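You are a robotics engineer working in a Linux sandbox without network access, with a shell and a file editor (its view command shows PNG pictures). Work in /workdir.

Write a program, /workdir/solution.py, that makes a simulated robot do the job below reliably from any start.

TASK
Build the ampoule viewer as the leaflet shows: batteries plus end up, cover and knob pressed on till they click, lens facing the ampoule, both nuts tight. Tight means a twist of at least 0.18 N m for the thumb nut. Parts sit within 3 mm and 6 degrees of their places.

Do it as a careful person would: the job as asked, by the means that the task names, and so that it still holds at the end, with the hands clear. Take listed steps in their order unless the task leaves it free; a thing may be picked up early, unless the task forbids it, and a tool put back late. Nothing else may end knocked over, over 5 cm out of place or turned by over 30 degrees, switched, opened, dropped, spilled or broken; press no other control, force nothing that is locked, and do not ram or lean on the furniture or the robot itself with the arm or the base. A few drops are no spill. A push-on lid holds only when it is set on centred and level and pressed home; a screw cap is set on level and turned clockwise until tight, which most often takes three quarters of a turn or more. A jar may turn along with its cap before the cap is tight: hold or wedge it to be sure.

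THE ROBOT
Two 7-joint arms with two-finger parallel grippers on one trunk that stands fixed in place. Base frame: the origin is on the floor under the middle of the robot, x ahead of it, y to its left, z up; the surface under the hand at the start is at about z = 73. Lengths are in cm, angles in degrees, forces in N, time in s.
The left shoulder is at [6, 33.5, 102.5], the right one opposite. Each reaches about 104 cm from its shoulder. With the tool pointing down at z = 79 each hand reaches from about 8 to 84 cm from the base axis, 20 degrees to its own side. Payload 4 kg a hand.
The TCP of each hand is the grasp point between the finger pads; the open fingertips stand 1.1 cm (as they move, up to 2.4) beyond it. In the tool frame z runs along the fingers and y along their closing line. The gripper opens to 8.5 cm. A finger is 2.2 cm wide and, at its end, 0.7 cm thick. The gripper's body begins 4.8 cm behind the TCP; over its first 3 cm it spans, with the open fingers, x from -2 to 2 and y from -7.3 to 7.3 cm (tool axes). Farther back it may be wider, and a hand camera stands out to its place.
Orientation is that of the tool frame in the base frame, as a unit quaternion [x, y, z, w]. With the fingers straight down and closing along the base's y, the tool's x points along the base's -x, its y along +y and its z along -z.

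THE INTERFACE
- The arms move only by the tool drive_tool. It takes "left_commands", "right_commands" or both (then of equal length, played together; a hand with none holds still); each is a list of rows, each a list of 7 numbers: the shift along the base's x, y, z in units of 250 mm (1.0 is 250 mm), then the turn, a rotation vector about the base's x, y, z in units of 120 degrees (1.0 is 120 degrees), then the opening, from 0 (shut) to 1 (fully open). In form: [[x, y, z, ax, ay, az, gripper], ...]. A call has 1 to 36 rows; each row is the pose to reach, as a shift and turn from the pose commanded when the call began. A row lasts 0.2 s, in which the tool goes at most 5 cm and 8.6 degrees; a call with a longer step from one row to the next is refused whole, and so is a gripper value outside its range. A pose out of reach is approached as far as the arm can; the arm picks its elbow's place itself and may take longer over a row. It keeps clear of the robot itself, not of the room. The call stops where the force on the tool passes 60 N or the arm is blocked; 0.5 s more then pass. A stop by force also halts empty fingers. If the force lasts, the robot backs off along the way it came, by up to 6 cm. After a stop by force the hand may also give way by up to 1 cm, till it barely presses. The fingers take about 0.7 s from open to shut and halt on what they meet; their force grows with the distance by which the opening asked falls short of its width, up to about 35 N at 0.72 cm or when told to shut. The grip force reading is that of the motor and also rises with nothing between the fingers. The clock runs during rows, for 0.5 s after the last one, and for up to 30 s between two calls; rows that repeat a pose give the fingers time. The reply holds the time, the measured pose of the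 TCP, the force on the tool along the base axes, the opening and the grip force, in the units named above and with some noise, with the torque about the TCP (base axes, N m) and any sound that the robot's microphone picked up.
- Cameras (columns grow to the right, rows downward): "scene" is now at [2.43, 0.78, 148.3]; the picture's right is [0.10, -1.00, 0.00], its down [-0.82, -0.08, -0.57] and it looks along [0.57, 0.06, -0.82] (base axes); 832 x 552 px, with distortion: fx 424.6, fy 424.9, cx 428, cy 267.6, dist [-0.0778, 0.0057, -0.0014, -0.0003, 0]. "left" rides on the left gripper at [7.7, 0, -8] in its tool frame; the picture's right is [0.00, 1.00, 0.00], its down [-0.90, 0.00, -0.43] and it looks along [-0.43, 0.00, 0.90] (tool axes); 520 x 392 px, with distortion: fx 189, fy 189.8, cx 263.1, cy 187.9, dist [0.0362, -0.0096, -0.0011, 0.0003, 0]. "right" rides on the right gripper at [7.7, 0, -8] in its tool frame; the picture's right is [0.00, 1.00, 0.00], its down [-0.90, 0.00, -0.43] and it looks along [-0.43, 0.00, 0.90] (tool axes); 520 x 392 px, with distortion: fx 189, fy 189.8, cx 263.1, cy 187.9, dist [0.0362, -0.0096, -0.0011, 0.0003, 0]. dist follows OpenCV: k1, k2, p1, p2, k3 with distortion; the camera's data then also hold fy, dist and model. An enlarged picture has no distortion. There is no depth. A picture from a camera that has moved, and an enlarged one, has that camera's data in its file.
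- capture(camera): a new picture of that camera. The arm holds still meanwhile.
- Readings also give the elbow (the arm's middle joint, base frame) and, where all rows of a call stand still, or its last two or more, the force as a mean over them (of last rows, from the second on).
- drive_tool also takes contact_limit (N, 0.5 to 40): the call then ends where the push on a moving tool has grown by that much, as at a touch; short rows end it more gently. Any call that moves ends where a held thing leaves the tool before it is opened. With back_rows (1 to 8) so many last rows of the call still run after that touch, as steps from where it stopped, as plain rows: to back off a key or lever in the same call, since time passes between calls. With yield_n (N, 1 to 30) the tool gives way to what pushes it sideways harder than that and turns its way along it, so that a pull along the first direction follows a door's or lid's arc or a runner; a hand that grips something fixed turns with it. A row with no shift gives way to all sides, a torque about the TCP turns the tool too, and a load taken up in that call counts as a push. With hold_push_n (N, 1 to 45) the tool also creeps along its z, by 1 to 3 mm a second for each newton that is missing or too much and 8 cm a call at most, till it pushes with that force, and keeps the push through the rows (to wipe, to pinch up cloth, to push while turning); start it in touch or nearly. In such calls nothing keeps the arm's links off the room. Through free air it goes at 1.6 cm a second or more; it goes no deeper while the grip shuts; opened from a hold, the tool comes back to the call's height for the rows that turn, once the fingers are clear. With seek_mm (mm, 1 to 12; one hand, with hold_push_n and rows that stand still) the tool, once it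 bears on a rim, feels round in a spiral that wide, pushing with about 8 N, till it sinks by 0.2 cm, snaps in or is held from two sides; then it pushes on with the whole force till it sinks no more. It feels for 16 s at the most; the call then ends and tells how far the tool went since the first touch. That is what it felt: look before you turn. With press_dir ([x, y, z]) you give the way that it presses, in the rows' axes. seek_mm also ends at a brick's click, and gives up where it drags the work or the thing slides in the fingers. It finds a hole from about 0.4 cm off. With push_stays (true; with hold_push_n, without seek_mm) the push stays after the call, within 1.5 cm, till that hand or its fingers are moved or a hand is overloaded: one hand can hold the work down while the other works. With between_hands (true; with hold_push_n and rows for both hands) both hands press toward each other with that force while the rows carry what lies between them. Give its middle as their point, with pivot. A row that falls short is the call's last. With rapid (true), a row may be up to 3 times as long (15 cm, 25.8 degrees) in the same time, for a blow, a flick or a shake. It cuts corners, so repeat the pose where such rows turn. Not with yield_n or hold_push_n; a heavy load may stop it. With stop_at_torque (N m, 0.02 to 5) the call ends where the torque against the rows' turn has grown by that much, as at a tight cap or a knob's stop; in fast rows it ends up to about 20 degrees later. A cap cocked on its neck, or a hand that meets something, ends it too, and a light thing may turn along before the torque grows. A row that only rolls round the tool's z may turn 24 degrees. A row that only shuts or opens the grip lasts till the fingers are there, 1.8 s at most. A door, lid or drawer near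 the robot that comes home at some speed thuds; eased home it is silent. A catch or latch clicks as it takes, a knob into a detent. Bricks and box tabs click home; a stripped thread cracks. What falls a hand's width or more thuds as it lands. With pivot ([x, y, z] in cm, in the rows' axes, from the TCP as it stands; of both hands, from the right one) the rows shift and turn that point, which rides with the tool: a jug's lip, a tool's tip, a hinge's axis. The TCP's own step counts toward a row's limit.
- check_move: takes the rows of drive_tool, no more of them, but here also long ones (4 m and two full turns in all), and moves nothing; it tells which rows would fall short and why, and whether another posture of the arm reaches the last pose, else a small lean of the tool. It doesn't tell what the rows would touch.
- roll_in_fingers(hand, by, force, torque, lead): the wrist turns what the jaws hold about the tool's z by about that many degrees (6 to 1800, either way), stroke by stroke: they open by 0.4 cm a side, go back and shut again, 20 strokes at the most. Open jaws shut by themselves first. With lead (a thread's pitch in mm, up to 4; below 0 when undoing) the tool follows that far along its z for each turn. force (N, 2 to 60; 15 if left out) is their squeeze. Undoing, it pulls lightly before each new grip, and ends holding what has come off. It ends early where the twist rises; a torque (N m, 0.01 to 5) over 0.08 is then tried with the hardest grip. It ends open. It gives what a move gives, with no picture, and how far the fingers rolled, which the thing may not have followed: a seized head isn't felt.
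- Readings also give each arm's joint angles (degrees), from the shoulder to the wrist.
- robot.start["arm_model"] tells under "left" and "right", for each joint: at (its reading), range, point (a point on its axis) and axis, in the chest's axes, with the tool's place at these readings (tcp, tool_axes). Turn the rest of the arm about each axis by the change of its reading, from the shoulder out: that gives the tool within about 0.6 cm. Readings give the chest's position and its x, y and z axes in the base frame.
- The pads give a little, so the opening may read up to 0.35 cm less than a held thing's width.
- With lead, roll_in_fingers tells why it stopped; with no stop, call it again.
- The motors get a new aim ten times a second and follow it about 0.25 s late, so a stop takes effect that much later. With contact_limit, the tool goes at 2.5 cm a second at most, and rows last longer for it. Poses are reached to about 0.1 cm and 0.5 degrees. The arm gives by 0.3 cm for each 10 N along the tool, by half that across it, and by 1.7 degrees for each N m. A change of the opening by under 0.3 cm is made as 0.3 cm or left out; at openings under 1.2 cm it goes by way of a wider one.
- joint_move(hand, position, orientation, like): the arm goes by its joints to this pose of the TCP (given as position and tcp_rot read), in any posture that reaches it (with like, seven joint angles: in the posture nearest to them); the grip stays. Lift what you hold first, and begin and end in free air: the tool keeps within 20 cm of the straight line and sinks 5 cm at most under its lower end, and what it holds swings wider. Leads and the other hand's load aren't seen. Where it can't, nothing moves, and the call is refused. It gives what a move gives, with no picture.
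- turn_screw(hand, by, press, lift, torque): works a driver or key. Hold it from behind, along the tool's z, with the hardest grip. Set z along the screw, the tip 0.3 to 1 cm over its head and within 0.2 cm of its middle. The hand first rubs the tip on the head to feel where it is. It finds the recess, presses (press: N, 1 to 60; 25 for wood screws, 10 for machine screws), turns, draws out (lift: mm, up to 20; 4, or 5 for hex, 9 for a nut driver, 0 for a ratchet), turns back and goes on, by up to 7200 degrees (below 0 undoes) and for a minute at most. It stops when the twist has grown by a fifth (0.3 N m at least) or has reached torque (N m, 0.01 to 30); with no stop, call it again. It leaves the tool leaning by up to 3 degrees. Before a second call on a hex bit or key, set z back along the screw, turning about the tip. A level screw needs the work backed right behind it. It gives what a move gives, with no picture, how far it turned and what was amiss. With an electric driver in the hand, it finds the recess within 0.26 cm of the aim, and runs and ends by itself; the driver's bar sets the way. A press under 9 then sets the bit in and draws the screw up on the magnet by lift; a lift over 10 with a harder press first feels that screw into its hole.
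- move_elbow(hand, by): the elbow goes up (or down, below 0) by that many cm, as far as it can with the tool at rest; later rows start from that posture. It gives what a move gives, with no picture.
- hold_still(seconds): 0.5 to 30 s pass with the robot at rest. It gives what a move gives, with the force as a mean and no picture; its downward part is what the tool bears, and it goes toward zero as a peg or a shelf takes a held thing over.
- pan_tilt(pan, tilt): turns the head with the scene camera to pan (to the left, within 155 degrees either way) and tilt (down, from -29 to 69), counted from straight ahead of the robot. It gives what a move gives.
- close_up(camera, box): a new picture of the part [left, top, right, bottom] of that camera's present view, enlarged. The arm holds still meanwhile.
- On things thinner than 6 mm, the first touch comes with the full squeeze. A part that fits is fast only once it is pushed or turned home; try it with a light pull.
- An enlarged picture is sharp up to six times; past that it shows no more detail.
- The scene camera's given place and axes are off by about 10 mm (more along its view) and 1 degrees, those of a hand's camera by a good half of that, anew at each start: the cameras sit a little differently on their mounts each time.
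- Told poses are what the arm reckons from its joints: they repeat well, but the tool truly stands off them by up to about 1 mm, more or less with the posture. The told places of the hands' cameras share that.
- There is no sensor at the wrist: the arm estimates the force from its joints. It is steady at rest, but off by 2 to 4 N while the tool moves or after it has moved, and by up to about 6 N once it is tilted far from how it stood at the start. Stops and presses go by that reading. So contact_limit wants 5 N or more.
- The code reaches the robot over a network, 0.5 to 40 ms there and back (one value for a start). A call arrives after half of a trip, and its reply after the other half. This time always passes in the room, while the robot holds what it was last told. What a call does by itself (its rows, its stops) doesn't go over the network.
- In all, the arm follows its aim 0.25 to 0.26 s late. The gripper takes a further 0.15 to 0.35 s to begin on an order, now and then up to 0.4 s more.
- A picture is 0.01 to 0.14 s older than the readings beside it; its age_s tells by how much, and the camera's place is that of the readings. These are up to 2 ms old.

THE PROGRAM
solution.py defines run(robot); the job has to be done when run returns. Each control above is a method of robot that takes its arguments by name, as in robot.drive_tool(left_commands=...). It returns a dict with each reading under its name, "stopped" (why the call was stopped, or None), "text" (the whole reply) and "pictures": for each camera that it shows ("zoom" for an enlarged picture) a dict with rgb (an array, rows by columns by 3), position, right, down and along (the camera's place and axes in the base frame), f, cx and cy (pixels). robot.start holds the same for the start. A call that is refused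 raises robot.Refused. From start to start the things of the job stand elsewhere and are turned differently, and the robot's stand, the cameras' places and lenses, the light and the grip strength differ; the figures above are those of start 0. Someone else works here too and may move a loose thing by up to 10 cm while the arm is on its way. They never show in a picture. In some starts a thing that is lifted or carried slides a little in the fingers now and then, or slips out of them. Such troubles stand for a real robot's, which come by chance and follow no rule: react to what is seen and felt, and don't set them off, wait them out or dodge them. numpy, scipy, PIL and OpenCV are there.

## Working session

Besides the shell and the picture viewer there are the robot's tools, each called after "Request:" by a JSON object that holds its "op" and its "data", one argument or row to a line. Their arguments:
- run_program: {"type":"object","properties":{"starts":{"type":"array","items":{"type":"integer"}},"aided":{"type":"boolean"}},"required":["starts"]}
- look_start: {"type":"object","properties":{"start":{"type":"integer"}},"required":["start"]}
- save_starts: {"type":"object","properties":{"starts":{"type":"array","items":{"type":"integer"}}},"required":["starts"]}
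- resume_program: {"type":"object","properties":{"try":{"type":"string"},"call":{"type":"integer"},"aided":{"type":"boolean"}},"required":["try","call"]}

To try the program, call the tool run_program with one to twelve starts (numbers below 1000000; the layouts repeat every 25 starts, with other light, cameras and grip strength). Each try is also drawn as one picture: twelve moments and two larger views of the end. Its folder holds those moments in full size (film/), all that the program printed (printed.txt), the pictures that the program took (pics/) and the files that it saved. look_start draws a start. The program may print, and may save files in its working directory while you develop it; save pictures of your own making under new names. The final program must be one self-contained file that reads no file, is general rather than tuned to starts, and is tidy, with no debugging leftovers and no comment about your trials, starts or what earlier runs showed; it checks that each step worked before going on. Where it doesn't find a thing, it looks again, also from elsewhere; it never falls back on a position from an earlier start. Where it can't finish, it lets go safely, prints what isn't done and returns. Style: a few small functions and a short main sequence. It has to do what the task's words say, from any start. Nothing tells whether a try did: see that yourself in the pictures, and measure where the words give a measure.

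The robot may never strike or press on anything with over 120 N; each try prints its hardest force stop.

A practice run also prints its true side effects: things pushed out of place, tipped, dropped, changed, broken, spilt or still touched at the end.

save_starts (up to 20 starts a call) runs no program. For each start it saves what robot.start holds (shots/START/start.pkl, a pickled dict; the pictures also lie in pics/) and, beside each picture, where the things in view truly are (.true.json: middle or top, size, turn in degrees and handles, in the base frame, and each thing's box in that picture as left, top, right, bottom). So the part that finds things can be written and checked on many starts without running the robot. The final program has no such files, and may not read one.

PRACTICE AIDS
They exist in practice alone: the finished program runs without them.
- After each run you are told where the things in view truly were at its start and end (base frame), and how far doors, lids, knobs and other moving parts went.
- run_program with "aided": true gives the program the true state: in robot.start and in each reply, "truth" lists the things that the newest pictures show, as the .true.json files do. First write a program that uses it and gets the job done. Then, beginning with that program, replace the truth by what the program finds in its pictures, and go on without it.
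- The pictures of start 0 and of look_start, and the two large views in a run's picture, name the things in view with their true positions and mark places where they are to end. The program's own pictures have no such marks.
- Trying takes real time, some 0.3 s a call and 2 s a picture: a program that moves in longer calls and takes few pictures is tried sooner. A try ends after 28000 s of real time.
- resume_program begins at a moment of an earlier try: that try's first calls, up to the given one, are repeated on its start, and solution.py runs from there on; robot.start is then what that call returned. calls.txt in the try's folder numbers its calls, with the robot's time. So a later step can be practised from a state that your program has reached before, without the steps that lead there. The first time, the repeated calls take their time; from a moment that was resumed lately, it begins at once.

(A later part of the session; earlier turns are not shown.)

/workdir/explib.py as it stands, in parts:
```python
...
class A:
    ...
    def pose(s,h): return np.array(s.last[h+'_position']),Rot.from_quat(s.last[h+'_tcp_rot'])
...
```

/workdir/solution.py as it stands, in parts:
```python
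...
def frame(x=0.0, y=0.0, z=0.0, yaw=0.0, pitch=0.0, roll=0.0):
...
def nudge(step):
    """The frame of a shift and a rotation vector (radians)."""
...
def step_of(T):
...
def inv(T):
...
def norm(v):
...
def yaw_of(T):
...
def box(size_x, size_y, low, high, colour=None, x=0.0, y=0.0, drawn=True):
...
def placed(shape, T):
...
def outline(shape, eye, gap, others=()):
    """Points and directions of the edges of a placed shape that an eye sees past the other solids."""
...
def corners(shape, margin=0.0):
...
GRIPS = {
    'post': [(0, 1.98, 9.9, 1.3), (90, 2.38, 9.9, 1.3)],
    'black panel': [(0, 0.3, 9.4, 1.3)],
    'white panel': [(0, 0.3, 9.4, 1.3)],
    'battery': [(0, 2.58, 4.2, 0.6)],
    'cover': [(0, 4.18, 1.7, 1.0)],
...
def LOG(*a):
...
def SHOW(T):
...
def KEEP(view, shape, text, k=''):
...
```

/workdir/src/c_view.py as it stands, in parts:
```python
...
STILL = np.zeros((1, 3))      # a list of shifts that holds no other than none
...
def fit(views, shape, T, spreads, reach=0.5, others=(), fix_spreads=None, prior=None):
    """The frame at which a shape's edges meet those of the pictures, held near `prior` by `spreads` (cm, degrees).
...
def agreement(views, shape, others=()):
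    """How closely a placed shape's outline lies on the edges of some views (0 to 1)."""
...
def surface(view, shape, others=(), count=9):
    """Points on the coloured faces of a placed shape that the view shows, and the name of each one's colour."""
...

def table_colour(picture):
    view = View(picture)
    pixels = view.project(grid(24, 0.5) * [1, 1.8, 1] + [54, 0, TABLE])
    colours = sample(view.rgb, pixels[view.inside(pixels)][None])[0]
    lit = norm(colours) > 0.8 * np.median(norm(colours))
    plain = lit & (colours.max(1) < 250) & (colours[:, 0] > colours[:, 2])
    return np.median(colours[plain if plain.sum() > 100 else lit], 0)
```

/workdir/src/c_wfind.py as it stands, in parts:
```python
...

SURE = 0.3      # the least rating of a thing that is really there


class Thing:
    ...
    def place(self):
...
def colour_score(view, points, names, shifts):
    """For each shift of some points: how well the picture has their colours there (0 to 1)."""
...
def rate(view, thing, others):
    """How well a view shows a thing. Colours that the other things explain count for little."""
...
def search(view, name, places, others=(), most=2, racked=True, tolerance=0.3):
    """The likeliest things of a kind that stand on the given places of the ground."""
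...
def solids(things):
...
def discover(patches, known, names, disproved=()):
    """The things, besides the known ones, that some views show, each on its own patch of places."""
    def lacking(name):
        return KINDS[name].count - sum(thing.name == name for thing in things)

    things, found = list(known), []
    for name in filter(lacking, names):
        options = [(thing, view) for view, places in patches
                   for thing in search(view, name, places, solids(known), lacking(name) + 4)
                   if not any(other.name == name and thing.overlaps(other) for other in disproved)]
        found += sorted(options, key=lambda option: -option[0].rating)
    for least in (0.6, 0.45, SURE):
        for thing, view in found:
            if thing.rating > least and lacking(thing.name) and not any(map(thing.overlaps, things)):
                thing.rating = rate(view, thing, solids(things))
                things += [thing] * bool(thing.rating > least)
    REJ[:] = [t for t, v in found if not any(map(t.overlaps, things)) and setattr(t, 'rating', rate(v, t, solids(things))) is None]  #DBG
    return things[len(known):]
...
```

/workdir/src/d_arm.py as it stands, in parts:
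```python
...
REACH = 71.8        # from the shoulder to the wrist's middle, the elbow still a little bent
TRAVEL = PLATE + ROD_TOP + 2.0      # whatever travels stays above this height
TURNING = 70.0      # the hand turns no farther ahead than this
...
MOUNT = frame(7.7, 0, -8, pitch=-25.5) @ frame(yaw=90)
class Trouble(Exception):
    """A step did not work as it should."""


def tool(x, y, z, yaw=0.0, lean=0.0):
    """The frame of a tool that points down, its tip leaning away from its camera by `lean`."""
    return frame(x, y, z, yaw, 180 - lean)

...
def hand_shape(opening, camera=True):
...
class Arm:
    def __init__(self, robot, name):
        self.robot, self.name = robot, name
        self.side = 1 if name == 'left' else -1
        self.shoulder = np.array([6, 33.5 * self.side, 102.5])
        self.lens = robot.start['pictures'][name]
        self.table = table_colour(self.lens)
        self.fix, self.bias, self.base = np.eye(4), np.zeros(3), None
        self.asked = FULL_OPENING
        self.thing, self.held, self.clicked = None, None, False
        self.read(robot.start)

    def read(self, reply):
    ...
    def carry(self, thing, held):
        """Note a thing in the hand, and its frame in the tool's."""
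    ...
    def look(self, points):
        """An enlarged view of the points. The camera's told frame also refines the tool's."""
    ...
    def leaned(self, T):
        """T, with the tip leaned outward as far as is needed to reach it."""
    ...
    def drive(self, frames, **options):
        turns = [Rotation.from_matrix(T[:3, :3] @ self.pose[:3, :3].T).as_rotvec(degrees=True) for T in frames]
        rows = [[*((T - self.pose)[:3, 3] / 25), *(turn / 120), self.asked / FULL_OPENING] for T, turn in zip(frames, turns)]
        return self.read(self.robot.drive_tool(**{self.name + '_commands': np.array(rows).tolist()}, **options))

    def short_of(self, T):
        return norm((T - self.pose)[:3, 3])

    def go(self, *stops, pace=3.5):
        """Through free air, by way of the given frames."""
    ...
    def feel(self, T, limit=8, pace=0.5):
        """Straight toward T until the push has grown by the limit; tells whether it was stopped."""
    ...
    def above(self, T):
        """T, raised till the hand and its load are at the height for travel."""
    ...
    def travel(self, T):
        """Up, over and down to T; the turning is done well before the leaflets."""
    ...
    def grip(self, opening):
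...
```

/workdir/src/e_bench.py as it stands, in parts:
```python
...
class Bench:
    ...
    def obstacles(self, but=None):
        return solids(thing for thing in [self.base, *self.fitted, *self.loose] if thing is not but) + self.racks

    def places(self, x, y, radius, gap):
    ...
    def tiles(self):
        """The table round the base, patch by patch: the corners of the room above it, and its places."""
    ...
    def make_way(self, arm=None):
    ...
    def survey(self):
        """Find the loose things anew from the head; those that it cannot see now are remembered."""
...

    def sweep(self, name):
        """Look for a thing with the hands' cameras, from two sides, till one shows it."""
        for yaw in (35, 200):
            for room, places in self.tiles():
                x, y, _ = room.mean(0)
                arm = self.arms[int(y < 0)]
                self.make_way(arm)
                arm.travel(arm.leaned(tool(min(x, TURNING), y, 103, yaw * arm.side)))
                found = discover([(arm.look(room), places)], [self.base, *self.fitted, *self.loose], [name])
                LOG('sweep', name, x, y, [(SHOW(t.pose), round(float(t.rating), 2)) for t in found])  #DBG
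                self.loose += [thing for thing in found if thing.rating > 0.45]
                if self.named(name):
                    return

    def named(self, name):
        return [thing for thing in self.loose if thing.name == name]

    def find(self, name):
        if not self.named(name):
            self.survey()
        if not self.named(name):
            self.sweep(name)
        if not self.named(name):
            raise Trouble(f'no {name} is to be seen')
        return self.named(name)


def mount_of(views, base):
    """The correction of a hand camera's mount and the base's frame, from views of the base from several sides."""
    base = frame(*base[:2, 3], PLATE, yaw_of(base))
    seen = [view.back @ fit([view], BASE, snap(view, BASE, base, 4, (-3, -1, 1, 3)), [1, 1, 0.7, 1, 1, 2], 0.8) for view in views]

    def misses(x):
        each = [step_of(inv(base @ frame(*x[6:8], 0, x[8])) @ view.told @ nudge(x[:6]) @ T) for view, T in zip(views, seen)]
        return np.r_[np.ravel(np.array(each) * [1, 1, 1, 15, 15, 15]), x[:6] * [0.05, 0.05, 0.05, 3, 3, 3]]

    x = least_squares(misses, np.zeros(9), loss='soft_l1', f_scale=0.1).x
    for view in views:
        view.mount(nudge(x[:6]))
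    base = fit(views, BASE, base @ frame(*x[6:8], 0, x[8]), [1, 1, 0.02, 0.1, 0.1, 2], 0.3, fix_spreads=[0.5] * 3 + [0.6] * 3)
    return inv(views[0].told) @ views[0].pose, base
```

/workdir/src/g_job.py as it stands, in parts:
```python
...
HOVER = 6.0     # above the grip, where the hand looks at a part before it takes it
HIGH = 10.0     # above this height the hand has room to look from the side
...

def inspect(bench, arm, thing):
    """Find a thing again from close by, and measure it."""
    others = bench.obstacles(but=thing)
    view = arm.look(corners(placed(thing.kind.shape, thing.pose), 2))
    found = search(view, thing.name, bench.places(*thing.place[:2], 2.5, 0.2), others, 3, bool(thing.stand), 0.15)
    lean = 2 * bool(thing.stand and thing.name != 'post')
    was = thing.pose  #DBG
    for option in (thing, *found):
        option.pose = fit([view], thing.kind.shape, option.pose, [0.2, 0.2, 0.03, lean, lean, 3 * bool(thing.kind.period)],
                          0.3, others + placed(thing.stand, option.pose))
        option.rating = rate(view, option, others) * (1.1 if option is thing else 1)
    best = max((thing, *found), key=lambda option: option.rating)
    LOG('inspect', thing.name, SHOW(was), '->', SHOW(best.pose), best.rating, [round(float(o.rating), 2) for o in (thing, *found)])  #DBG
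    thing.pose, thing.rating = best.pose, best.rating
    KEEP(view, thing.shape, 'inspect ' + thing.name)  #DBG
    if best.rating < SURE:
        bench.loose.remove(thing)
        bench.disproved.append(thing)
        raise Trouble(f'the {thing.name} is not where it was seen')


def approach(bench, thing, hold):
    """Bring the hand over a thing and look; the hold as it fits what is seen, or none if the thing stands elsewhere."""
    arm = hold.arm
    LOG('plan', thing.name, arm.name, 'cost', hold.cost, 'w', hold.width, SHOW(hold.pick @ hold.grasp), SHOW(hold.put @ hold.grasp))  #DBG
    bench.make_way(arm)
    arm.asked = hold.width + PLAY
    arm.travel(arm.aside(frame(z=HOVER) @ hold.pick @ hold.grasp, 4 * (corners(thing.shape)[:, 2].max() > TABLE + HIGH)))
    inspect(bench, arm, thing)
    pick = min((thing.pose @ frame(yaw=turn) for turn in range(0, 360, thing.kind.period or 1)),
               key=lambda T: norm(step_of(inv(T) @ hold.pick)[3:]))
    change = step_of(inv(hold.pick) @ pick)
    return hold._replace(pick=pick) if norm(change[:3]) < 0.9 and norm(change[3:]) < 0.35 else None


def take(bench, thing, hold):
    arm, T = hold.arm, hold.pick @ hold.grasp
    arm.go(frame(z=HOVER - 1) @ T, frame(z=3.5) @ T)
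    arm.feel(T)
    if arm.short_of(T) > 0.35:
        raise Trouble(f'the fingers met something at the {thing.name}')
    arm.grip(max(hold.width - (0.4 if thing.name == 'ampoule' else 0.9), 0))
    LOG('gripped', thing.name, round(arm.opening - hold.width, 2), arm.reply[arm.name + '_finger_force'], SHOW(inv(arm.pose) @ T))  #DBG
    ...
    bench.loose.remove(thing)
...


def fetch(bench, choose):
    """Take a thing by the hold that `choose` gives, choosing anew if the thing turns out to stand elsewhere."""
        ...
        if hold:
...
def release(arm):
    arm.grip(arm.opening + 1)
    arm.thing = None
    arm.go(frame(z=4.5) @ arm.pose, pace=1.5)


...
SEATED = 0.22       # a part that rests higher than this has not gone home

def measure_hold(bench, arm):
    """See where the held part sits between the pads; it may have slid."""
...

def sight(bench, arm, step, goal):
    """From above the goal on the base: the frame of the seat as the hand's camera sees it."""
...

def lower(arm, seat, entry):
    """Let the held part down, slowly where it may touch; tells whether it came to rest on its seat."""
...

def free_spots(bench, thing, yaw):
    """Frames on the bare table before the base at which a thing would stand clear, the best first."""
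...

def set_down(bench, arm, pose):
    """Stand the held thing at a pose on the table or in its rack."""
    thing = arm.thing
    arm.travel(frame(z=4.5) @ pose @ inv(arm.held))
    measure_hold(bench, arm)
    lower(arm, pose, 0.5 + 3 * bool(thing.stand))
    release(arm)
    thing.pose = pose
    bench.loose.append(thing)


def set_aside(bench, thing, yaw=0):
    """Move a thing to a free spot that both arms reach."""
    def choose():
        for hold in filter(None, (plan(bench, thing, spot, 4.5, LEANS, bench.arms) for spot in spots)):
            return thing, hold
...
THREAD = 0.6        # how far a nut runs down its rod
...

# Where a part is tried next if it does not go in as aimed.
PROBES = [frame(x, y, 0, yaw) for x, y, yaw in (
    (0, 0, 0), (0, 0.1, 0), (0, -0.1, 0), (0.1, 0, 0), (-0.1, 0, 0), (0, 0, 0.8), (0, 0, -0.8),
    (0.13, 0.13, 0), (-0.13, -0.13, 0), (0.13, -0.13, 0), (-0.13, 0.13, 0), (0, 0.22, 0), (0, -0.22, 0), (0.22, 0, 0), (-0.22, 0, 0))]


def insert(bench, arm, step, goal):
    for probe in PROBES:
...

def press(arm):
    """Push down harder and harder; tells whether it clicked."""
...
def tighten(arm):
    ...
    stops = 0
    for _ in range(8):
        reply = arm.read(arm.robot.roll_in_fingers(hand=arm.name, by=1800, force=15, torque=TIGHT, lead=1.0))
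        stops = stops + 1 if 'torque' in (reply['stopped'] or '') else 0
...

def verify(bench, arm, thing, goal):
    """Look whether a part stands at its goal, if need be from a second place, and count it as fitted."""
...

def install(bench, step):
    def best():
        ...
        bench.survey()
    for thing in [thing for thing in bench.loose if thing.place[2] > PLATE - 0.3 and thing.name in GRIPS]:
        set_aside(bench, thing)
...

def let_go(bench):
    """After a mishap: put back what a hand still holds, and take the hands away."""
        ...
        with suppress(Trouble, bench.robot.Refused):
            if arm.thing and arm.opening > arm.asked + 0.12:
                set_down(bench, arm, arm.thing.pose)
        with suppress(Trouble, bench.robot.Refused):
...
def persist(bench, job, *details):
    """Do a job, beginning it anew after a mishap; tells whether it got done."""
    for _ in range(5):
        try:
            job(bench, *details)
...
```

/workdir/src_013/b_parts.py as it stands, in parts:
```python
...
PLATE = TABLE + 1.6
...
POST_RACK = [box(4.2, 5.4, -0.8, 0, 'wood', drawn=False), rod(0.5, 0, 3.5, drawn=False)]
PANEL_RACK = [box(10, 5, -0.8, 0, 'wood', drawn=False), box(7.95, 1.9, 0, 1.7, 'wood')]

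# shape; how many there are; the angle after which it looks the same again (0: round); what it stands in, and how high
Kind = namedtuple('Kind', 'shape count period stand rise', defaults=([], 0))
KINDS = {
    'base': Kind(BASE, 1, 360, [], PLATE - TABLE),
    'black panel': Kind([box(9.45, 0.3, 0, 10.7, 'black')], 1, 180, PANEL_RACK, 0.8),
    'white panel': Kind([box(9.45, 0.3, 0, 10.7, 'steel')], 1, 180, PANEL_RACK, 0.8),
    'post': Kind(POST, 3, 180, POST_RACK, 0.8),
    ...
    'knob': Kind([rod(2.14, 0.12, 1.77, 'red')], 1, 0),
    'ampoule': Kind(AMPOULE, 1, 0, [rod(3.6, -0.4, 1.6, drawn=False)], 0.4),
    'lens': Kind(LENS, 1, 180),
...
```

View /workdir/m1.png

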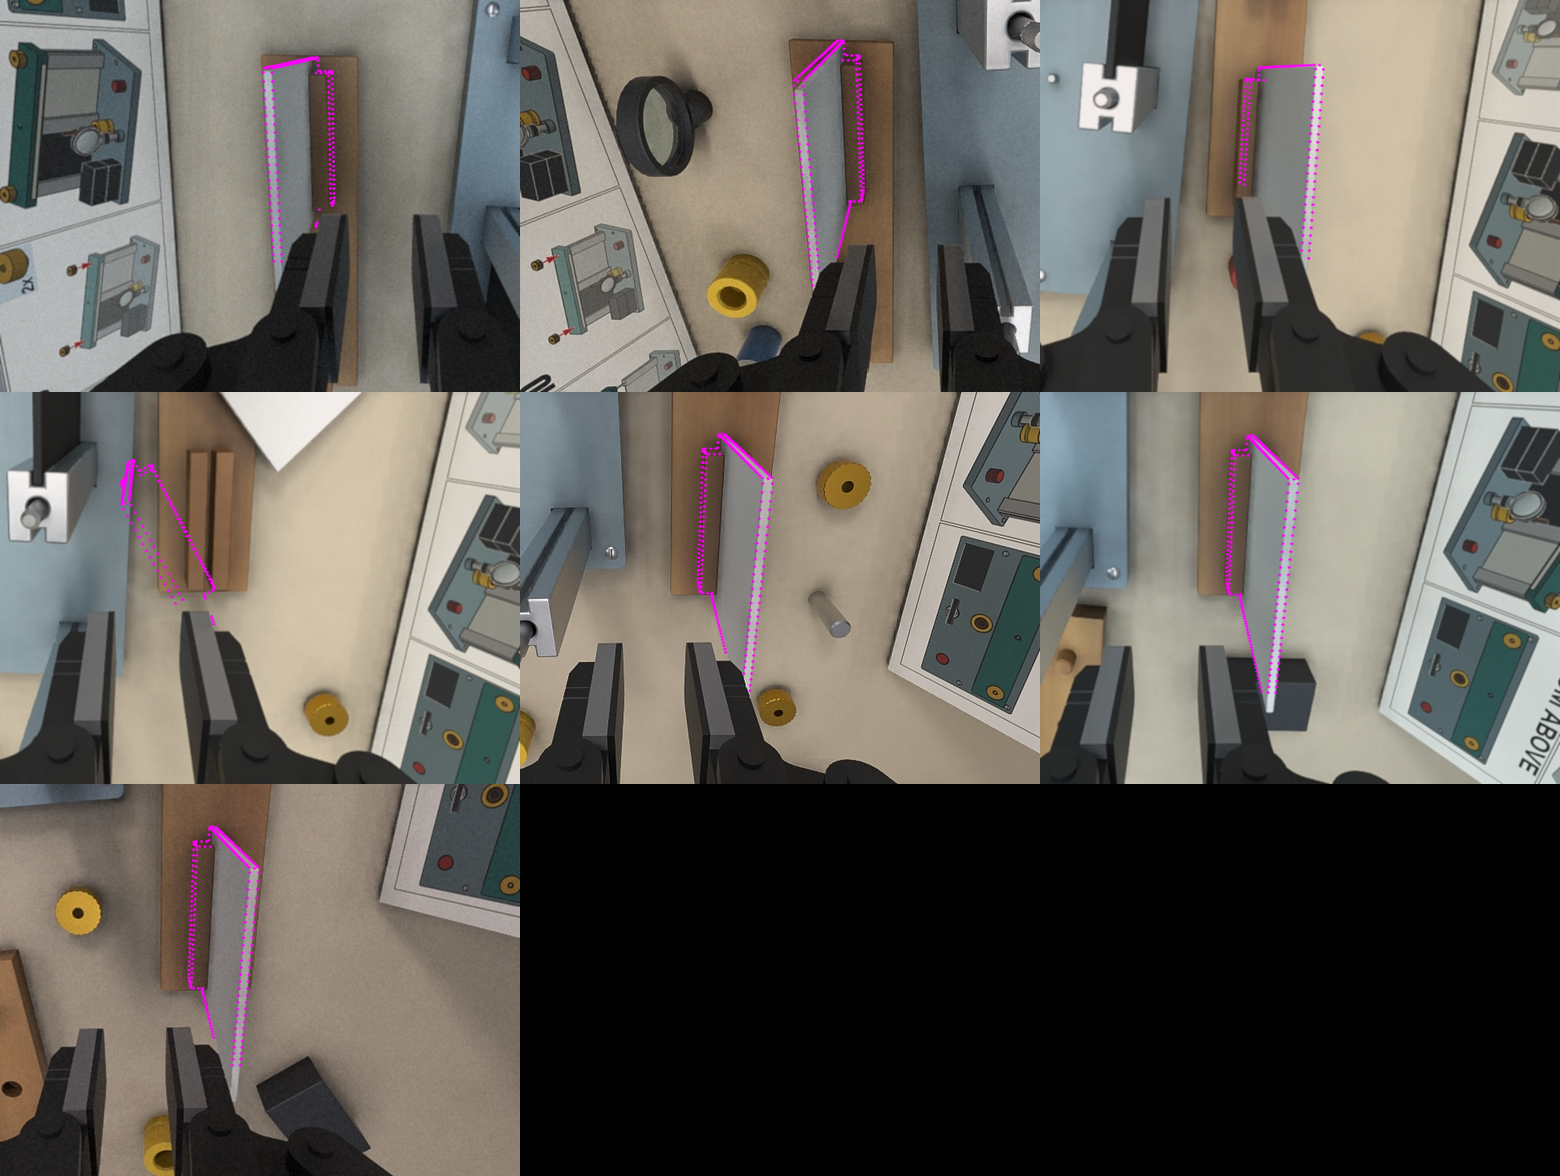

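```bash
cd /workdir; python3 - <<'E'
def sub(f,a,b):
    s=open(f).read(); assert s.count(a)==1,(f,a,s.count(a)); open(f,'w').write(s.replace(a,b))
def cut(f,a,b,new):
    s=open(f).read(); i=s.index(a); j=s.index(b,i) if b else len(s); open(f,'w').write(s[:i]+new+s[j:])
f='src/b_parts.py'
sub(f,'''# shape; how many there are; the angle after which it looks the same again (0: round); what it stands in, and how high
Kind = namedtuple('Kind', 'shape count period stand rise', defaults=([], 0))''','''# Its shape; how many there are; the angle after which it looks the same again (0: round);
# what it stands in, how high, and how far it may lean there about its x and y.
Kind = namedtuple('Kind', 'shape count period stand rise sway', defaults=([], 0, (0, 0)))''')
sub(f,"'black')], 1, 180, PANEL_RACK, 0.8)","'black')], 1, 180, PANEL_RACK, 0.75, (2, 0))")
sub(f,"'steel')], 1, 180, PANEL_RACK, 0.8)","'steel')], 1, 180, PANEL_RACK, 0.75, (2, 0))")
sub(f,"drawn=False)], 0.4)","drawn=False)], 0.4, (2, 2))")
sub(f,"[box(10, 5, -0.8, 0, 'wood', drawn=False), box(7.95, 1.9, 0, 1.7, 'wood')]","[box(10, 5, -0.75, 0.05, 'wood', drawn=False), box(7.95, 1.9, 0.05, 1.75, 'wood')]")
f='src/d_arm.py'
sub(f,"ROD_TOP + 2.0 ","ROD_TOP + 3.0 ")
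sub(f,'''    """A step did not work as it should."""
''','''    """A step did not work as it should."""


class Slip(Trouble):
    """A thing has slipped out of the fingers."""
''')
sub(f,'''        return self.read(self.robot.drive_tool(**{self.name + '_commands': np.array(rows).tolist()}, **options))
''','''        self.read(self.robot.drive_tool(**{self.name + '_commands': np.array(rows).tolist()}, **options))
        if self.thing and self.opening < self.asked + 0.12:
            thing, self.thing = self.thing, None
            raise Slip(f'the {thing.name} slipped out of the fingers')
        return self.reply
''')
f='src/e_bench.py'
sub(f,'''        return solids(thing for thing in [self.base, *self.fitted, *self.loose] if thing is not but) + self.racks
''','''        away = [but] + [arm.thing for arm in self.arms]
        return solids(thing for thing in [self.base, *self.fitted, *self.loose] if thing not in away) + self.racks
''')
cut(f,"    def sweep(","def mount_of",'''    def sweep(self, name):
        """Look for a thing with the hands' cameras, from two sides, beginning where it was last missed."""
        missed = [self.base, *(thing for thing in self.disproved if thing.name == name)][-1]
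        for room, places in sorted(self.tiles(), key=lambda tile: norm(tile[0].mean(0) - missed.place)):
            x, y, _ = room.mean(0)
            arm = self.arms[int(y < 0)]
            self.make_way(arm)
            for yaw in (35, 200):
                arm.travel(arm.leaned(tool(min(x, TURNING), y, 103, yaw * arm.side) @ frame(x=6)))
                found = discover([(arm.look(room), places)], [self.base, *self.fitted, *self.loose], [name], self.disproved)
                LOG('sweep', name, x, y, [(SHOW(t.pose), round(float(t.rating), 2)) for t in found])  #DBG
                self.loose += [thing for thing in found if thing.rating > CLEAR]
                if self.named(name):
                    return

    def named(self, name):
        return [thing for thing in self.loose if thing.name == name]

    def find(self, name):
        if not self.named(name) and not self.fresh:
            self.survey()
        if not self.named(name):
            self.sweep(name)
        if not self.named(name):
            self.disproved = []
            raise Trouble(f'no {name} is to be seen')
        return self.named(name)

    def disprove(self, thing):
        self.loose.remove(thing)
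        self.disproved.append(thing)


'''.replace(" and not self.fresh",""))
f='src/c_wfind.py'
sub(f,"that is really there\n","that is really there\nCLEAR = 0.45    # a rating that leaves little doubt\n")
sub(f,"(0.6, 0.45, SURE)","(0.6, CLEAR, SURE)")
f='src/g_job.py'
cut(f,"def inspect(","def approach(",'''def inspect(bench, arm, thing):
    """Find a thing again from close by, and measure it."""
    kind, others = thing.kind, bench.obstacles(but=thing)
    view = arm.look(corners(placed(kind.shape, thing.pose), 2))
    found = search(view, thing.name, bench.places(*thing.place[:2], 2.5, 0.2), others, 3, bool(thing.stand), 0.15)
    spreads, options = [0.2, 0.2, 0.03, *(kind.sway if thing.stand else (0, 0)), 3 * bool(kind.period)], []
    was = thing.pose  #DBG
    for start in [frame(*option.place, yaw_of(option.pose)) for option in (thing, *found)]:
        for lean in {0, spreads[3], -spreads[3]}:
            thing.pose = fit([view], kind.shape, start @ frame(roll=lean), spreads, 0.3, others + placed(thing.stand, start), prior=start)
            options.append((rate(view, thing, others), thing.pose))
    thing.rating, thing.pose = max(options, key=lambda option: option[0])
    LOG('inspect', thing.name, SHOW(was), '->', SHOW(thing.pose), thing.rating, [round(float(o[0]), 2) for o in options])  #DBG
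    KEEP(view, thing.shape, 'inspect ' + thing.name)  #DBG
    if thing.rating < SURE:
        thing.pose = options[0][1]
        bench.disprove(thing)
        raise Trouble(f'the {thing.name} is not where it was seen')


''')
cut(f,"def take(","def fetch(",'''def measure_hold(bench, arm, jarred=False, standing=False):
    """See where the held part sits between the pads: it may have slid down, or turned where it met something."""
    level = frame(*arm.pose[:3, 3], yaw_of(arm.pose))
    shape, others = placed(arm.load, inv(level) @ arm.pose), bench.obstacles()
    seen, _ = outline(placed(shape, level), (arm.pose @ MOUNT)[:3, 3], 0.5, placed(hand_shape(arm.opening, False), arm.pose))
    view = arm.look(np.vstack([seen - [0.8, 0.8, 2], seen + 0.8]))
    level = frame(*arm.pose[:3, 3], yaw_of(arm.pose))
    slides = [level @ frame(z=-0.08 * k) for k in ([0] if standing else range(-8, 32))]
    scores = [match(view, placed(shape, T), others) + 0.05 * np.allclose(T, level) for T in slides]
    size = np.ptp(corners(shape), axis=0).max()
    spreads = ([0.1, 0.03, 0.02, 0.5, 0.2, 0.5] if standing else
               [0.08, 0.03, 0.15, 0.5, size / 4, 0.5] if jarred else [0.03, 0.03, 0.06, 0.5, 0.2, 0.5])
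    T = fit([view], shape, slides[np.argmax(scores)], spreads, 0.6 if jarred else 0.25, others)
    LOG('hold', arm.thing.name, 'J' * jarred + 'S' * standing, SHOW(inv(level) @ T), round(max(scores), 2), round(match(view, placed(shape, T), others), 2), 'SLID' * int(abs((T - level)[2, 3]) > 0.15))  #DBG
    KEEP(view, placed(shape, T), 'hold ' + arm.thing.name)  #DBG
    arm.carry(arm.thing, inv(arm.pose) @ T @ inv(level) @ arm.pose @ arm.held)


def seize(bench, thing, hold):
    """Lower the open fingers round a thing and shut them on it."""
    arm, T = hold.arm, hold.pick @ hold.grasp
    arm.go(frame(z=HOVER - 1) @ T, frame(z=3.5) @ T)
    arm.feel(T)
    if arm.short_of(T) > 0.35:
        raise Trouble(f'the fingers met something at the {thing.name}')
    arm.grip(max(hold.width - (0.4 if thing.name == 'ampoule' else 0.9), 0))
    LOG('gripped', thing.name, round(arm.opening - hold.width, 2), arm.reply[arm.name + '_finger_force'], SHOW(inv(arm.pose) @ T))  #DBG
    if abs(arm.opening - hold.width) > min(0.3, hold.width / 2):
        if thing.rating < CLEAR:
            bench.disprove(thing)
        raise Trouble(f'the fingers missed the {thing.name}')
    arm.carry(thing, nudge(step_of(inv(arm.pose) @ T) * [1, 0, 1, 0, 1, 0]) @ inv(hold.grasp))


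def take(bench, thing, hold):
    arm = hold.arm
    seize(bench, thing, hold)
    bench.racks += placed(thing.stand, thing.pose)
    measure_hold(bench, arm, standing=True)
    thing.pose = arm.pose @ arm.held
    arm.go(frame(z=3) @ arm.pose, pace=1)


''')
sub(f,'''    arm.grip(arm.opening + 1)
    arm.thing = None
''','''    arm.thing = None
    arm.grip(max(arm.opening, arm.asked + 0.9) + 1)
''')
cut(f,"def measure_hold(bench, arm):","def sight(",'''# Where a part is tried next if it does not go in as aimed.
PROBES = [frame(x, y, 0, yaw) for x, y, yaw in (
    (0, 0, 0), (0, 0, 0), (0, 0.1, 0), (0, -0.1, 0), (0.1, 0, 0), (-0.1, 0, 0), (0, 0, 0.8), (0, 0, -0.8),
    (0.15, 0.15, 0), (-0.15, -0.15, 0), (0.15, -0.15, 0), (-0.15, 0.15, 0))]


''')
cut(f,"def lower(","def free_spots(",'''def lower(bench, arm, seat, entry):
    """Let the held part down, slowly where it may touch; tells whether it came to rest on its seat, else lifts it again."""
    def gap():
        return (arm.pose @ arm.held - seat)[2, 3]

    # A panel is seen edge-on, so that a slide in the fingers does not show.
    slack = 2.5 if 'panel' in arm.thing.name and entry > HIGH else SEATED
    arm.go(frame(z=entry + 2.2) @ seat @ inv(arm.held), pace=0.7)
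    if not any(arm.feel(frame(z=entry + height) @ seat @ inv(arm.held), 8, 0.3) for height in (1.0, 0.35)):
        LOG('  aim error', SHOW(inv(seat) @ arm.pose @ arm.held))  #DBG
        for level, pace in ((entry - 0.6, 0.15), (1.0, 0.5), (-0.7, 0.15)):
            if level < gap() and arm.feel(frame(z=level - gap()) @ arm.pose, 8, pace):
                break
    if gap() > slack:
        LOG('  stuck at', SHOW(inv(seat) @ arm.pose @ arm.held))  #DBG
        measure_hold(bench, arm, jarred=True)
    if SEATED < gap() < entry - 1:
        arm.feel(frame(z=-0.7 - gap()) @ arm.pose, 12, 0.15)
    LOG('stopped', arm.thing.name, SHOW(inv(seat) @ arm.pose @ arm.held))  #DBG
    if gap() < slack:
        return True
    arm.go(frame(z=entry + 2.2 - gap()) @ arm.pose, pace=1)
    return False


''')
cut(f,"def set_down(","def set_aside(",'''def set_down(bench, arm, pose):
    """Stand the held thing at a pose on the table or in its rack."""
    thing, entry = arm.thing, 0.5 + 3 * bool(arm.thing.stand)
    arm.travel(frame(z=entry + 3) @ pose @ inv(arm.held))
    for probe in PROBES:
        measure_hold(bench, arm)
        if lower(bench, arm, pose @ probe, entry):
            break
    else:
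        arm.feel(frame(z=-entry - 3) @ arm.pose)
    release(arm)
    thing.pose = pose


''')
cut(f,"# Where a part is tried next if it does not go in as aimed.\nPROBES = [frame(x, y, 0, yaw) for x, y, yaw in (\n    (0, 0, 0), (0, 0.1, 0)","def press(",'''
def stands_at(bench, arm, thing, goal):
    """Look whether a part stands at its goal on the base, if need be from a second place."""
    seat, shape = arm.base @ goal, thing.kind.shape
    others = placed(solids([bench.base, *bench.fitted]), arm.base @ inv(bench.base.pose))
    for _ in range(2):
        view = arm.look(corners(placed(shape, seat), 1))
        T = fit([view], shape, seat, [0.08, 0.08, 0.08, 0.5, 0.5, 2 * bool(thing.kind.period)], 0.3, others)
        LOG('SEATED', thing.name, SHOW(inv(seat) @ T), 'rate', match(view, placed(shape, T), others))  #DBG
        KEEP(view, placed(shape, T), 'seated ' + thing.name)  #DBG
        if match(view, placed(shape, T), others) > SURE:
            return True
        arm.go(arm.above(frame(z=3) @ arm.pose))
    return False


def insert(bench, hold, step, goal):
    """Bring the held part home. If it slips out and drops into its place, take hold of it there."""
    arm, thing = hold.arm, hold.arm.thing
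    try:
        for probe in PROBES:
            seat = sight(bench, arm, step, goal) @ probe
            arm.clicked = False
            if lower(bench, arm, seat, step.entry):
                return
        raise Trouble(f'the {step.name} does not go home')
    except Slip:
        release(arm)
        if not stands_at(bench, arm, thing, goal):
            raise
        arm.go(arm.above(arm.pose))
        seize(bench, thing, hold._replace(pick=arm.base @ goal))


''')
cut(f,"def verify(","def install(","")
cut(f,"    for thing in [thing for thing in bench.loose if thing.place[2] > PLATE - 0.3","def let_go(",'''    for thing in bench.loose:
        if thing.name in GRIPS and thing.rating > CLEAR and thing.place[2] > PLATE - 0.3:
            set_aside(bench, thing)
    hold = fetch(bench, choose)
    arm, thing, goal = hold.arm, hold.arm.thing, inv(bench.base.pose) @ hold.put
    insert(bench, hold, step, goal)
    {'knob': snap_on, 'cover': snap_on, 'nut': tighten}.get(step.name, release)(arm)
    goal = goal @ frame(z=-THREAD * (step.name == 'nut'))
    if not stands_at(bench, arm, thing, goal):
        raise Trouble(f'the {step.name} is not to be seen in its place')
    thing.stand, thing.pose = [], bench.base.pose @ goal
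    bench.loose.remove(thing)
    bench.fitted.append(thing)
    bench.stale = step.name == 'white panel'      # the last of the tall things that may have hidden others


''')
sub(f,'''            if arm.thing and arm.opening > arm.asked + 0.12:
''','''            if arm.thing:
''')
sub(f,"for _ in range(5):\n        try","for _ in range(8):\n        try")
f='src/c_view.py'
sub(f,"def table_colour(",'''def match(view, shape, others):
    """How well a placed shape's outline and colours lie on those of a view (0 to 1)."""
    return agreement([view], shape, others) * colour_score(view, *surface(view, shape, others), STILL)[0]


def table_colour(''')
E
python3 build.py; python3 -m pyflakes solution.py 2>/dev/null | head; sed -n '/^def fetch/,/^def sight/p;/^THREAD/,/^def stands_at/p' src/g_job.py
```

```text
def fetch(bench, choose):
    """Take a thing by the hold that `choose` gives, choosing anew if the thing turns out to stand elsewhere."""
    for _ in range(4):
        thing, hold = choose()
        hold = approach(bench, thing, hold)
        if hold:
            take(bench, thing, hold)
            return hold
    raise Trouble(f'the {thing.name} is hard to make out')


def release(arm):
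    arm.thing = None
    arm.grip(max(arm.opening, arm.asked + 0.9) + 1)
    arm.go(frame(z=4.5) @ arm.pose, pace=1.5)


# ---------------------------------------------------------------- setting it down

SEATED = 0.22       # a part that rests higher than this has not gone home


# Where a part is tried next if it does not go in as aimed.
PROBES = [frame(x, y, 0, yaw) for x, y, yaw in (
    (0, 0, 0), (0, 0, 0), (0, 0.1, 0), (0, -0.1, 0), (0.1, 0, 0), (-0.1, 0, 0), (0, 0, 0.8), (0, 0, -0.8),
    (0.15, 0.15, 0), (-0.15, -0.15, 0), (0.15, -0.15, 0), (-0.15, 0.15, 0))]


def sight(bench, arm, step, goal):
THREAD = 0.6        # how far a nut runs down its rod
TIGHT = 0.28        # N m


def stands_at(bench, arm, thing, goal):
```

```bash
cd /workdir; cat > ed.py <<'E'
def sub(f,a,b):
    f='/workdir/src/'+f; s=open(f).read(); assert s.count(a)==1,(f,a,s.count(a)); open(f,'w').write(s.replace(a,b))
def cut(f,a,b,new):
    f='/workdir/src/'+f; s=open(f).read(); i=s.index(a); j=s.index(b,i) if b else len(s); open(f,'w').write(s[:i]+new+s[j:])
E
python3 - <<'E'
from ed import *
f='g_job.py'
sub(f,"arm.grip(max(arm.opening, arm.asked + 0.9) + 1)","arm.grip(max(arm.opening, arm.width) + 1)")
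sub(f,"    arm, T = hold.arm, hold.pick @ hold.grasp\n","    arm, T = hold.arm, hold.pick @ hold.grasp\n    arm.width = hold.width\n")
sub(f,"        arm.go(arm.above(arm.pose))\n        seize","        seize")
sub(f,"gap() < entry - 1:","gap() < 0.7 * entry:")
sub(f,"gone home\n\n\n#","gone home\n\n#")
sub('d_arm.py',"self.thing, self.held, self.clicked = None, None, False","self.thing, self.held, self.width, self.clicked = None, None, 0.0, False")
E
python3 build.py
```

```text
(no output)
```

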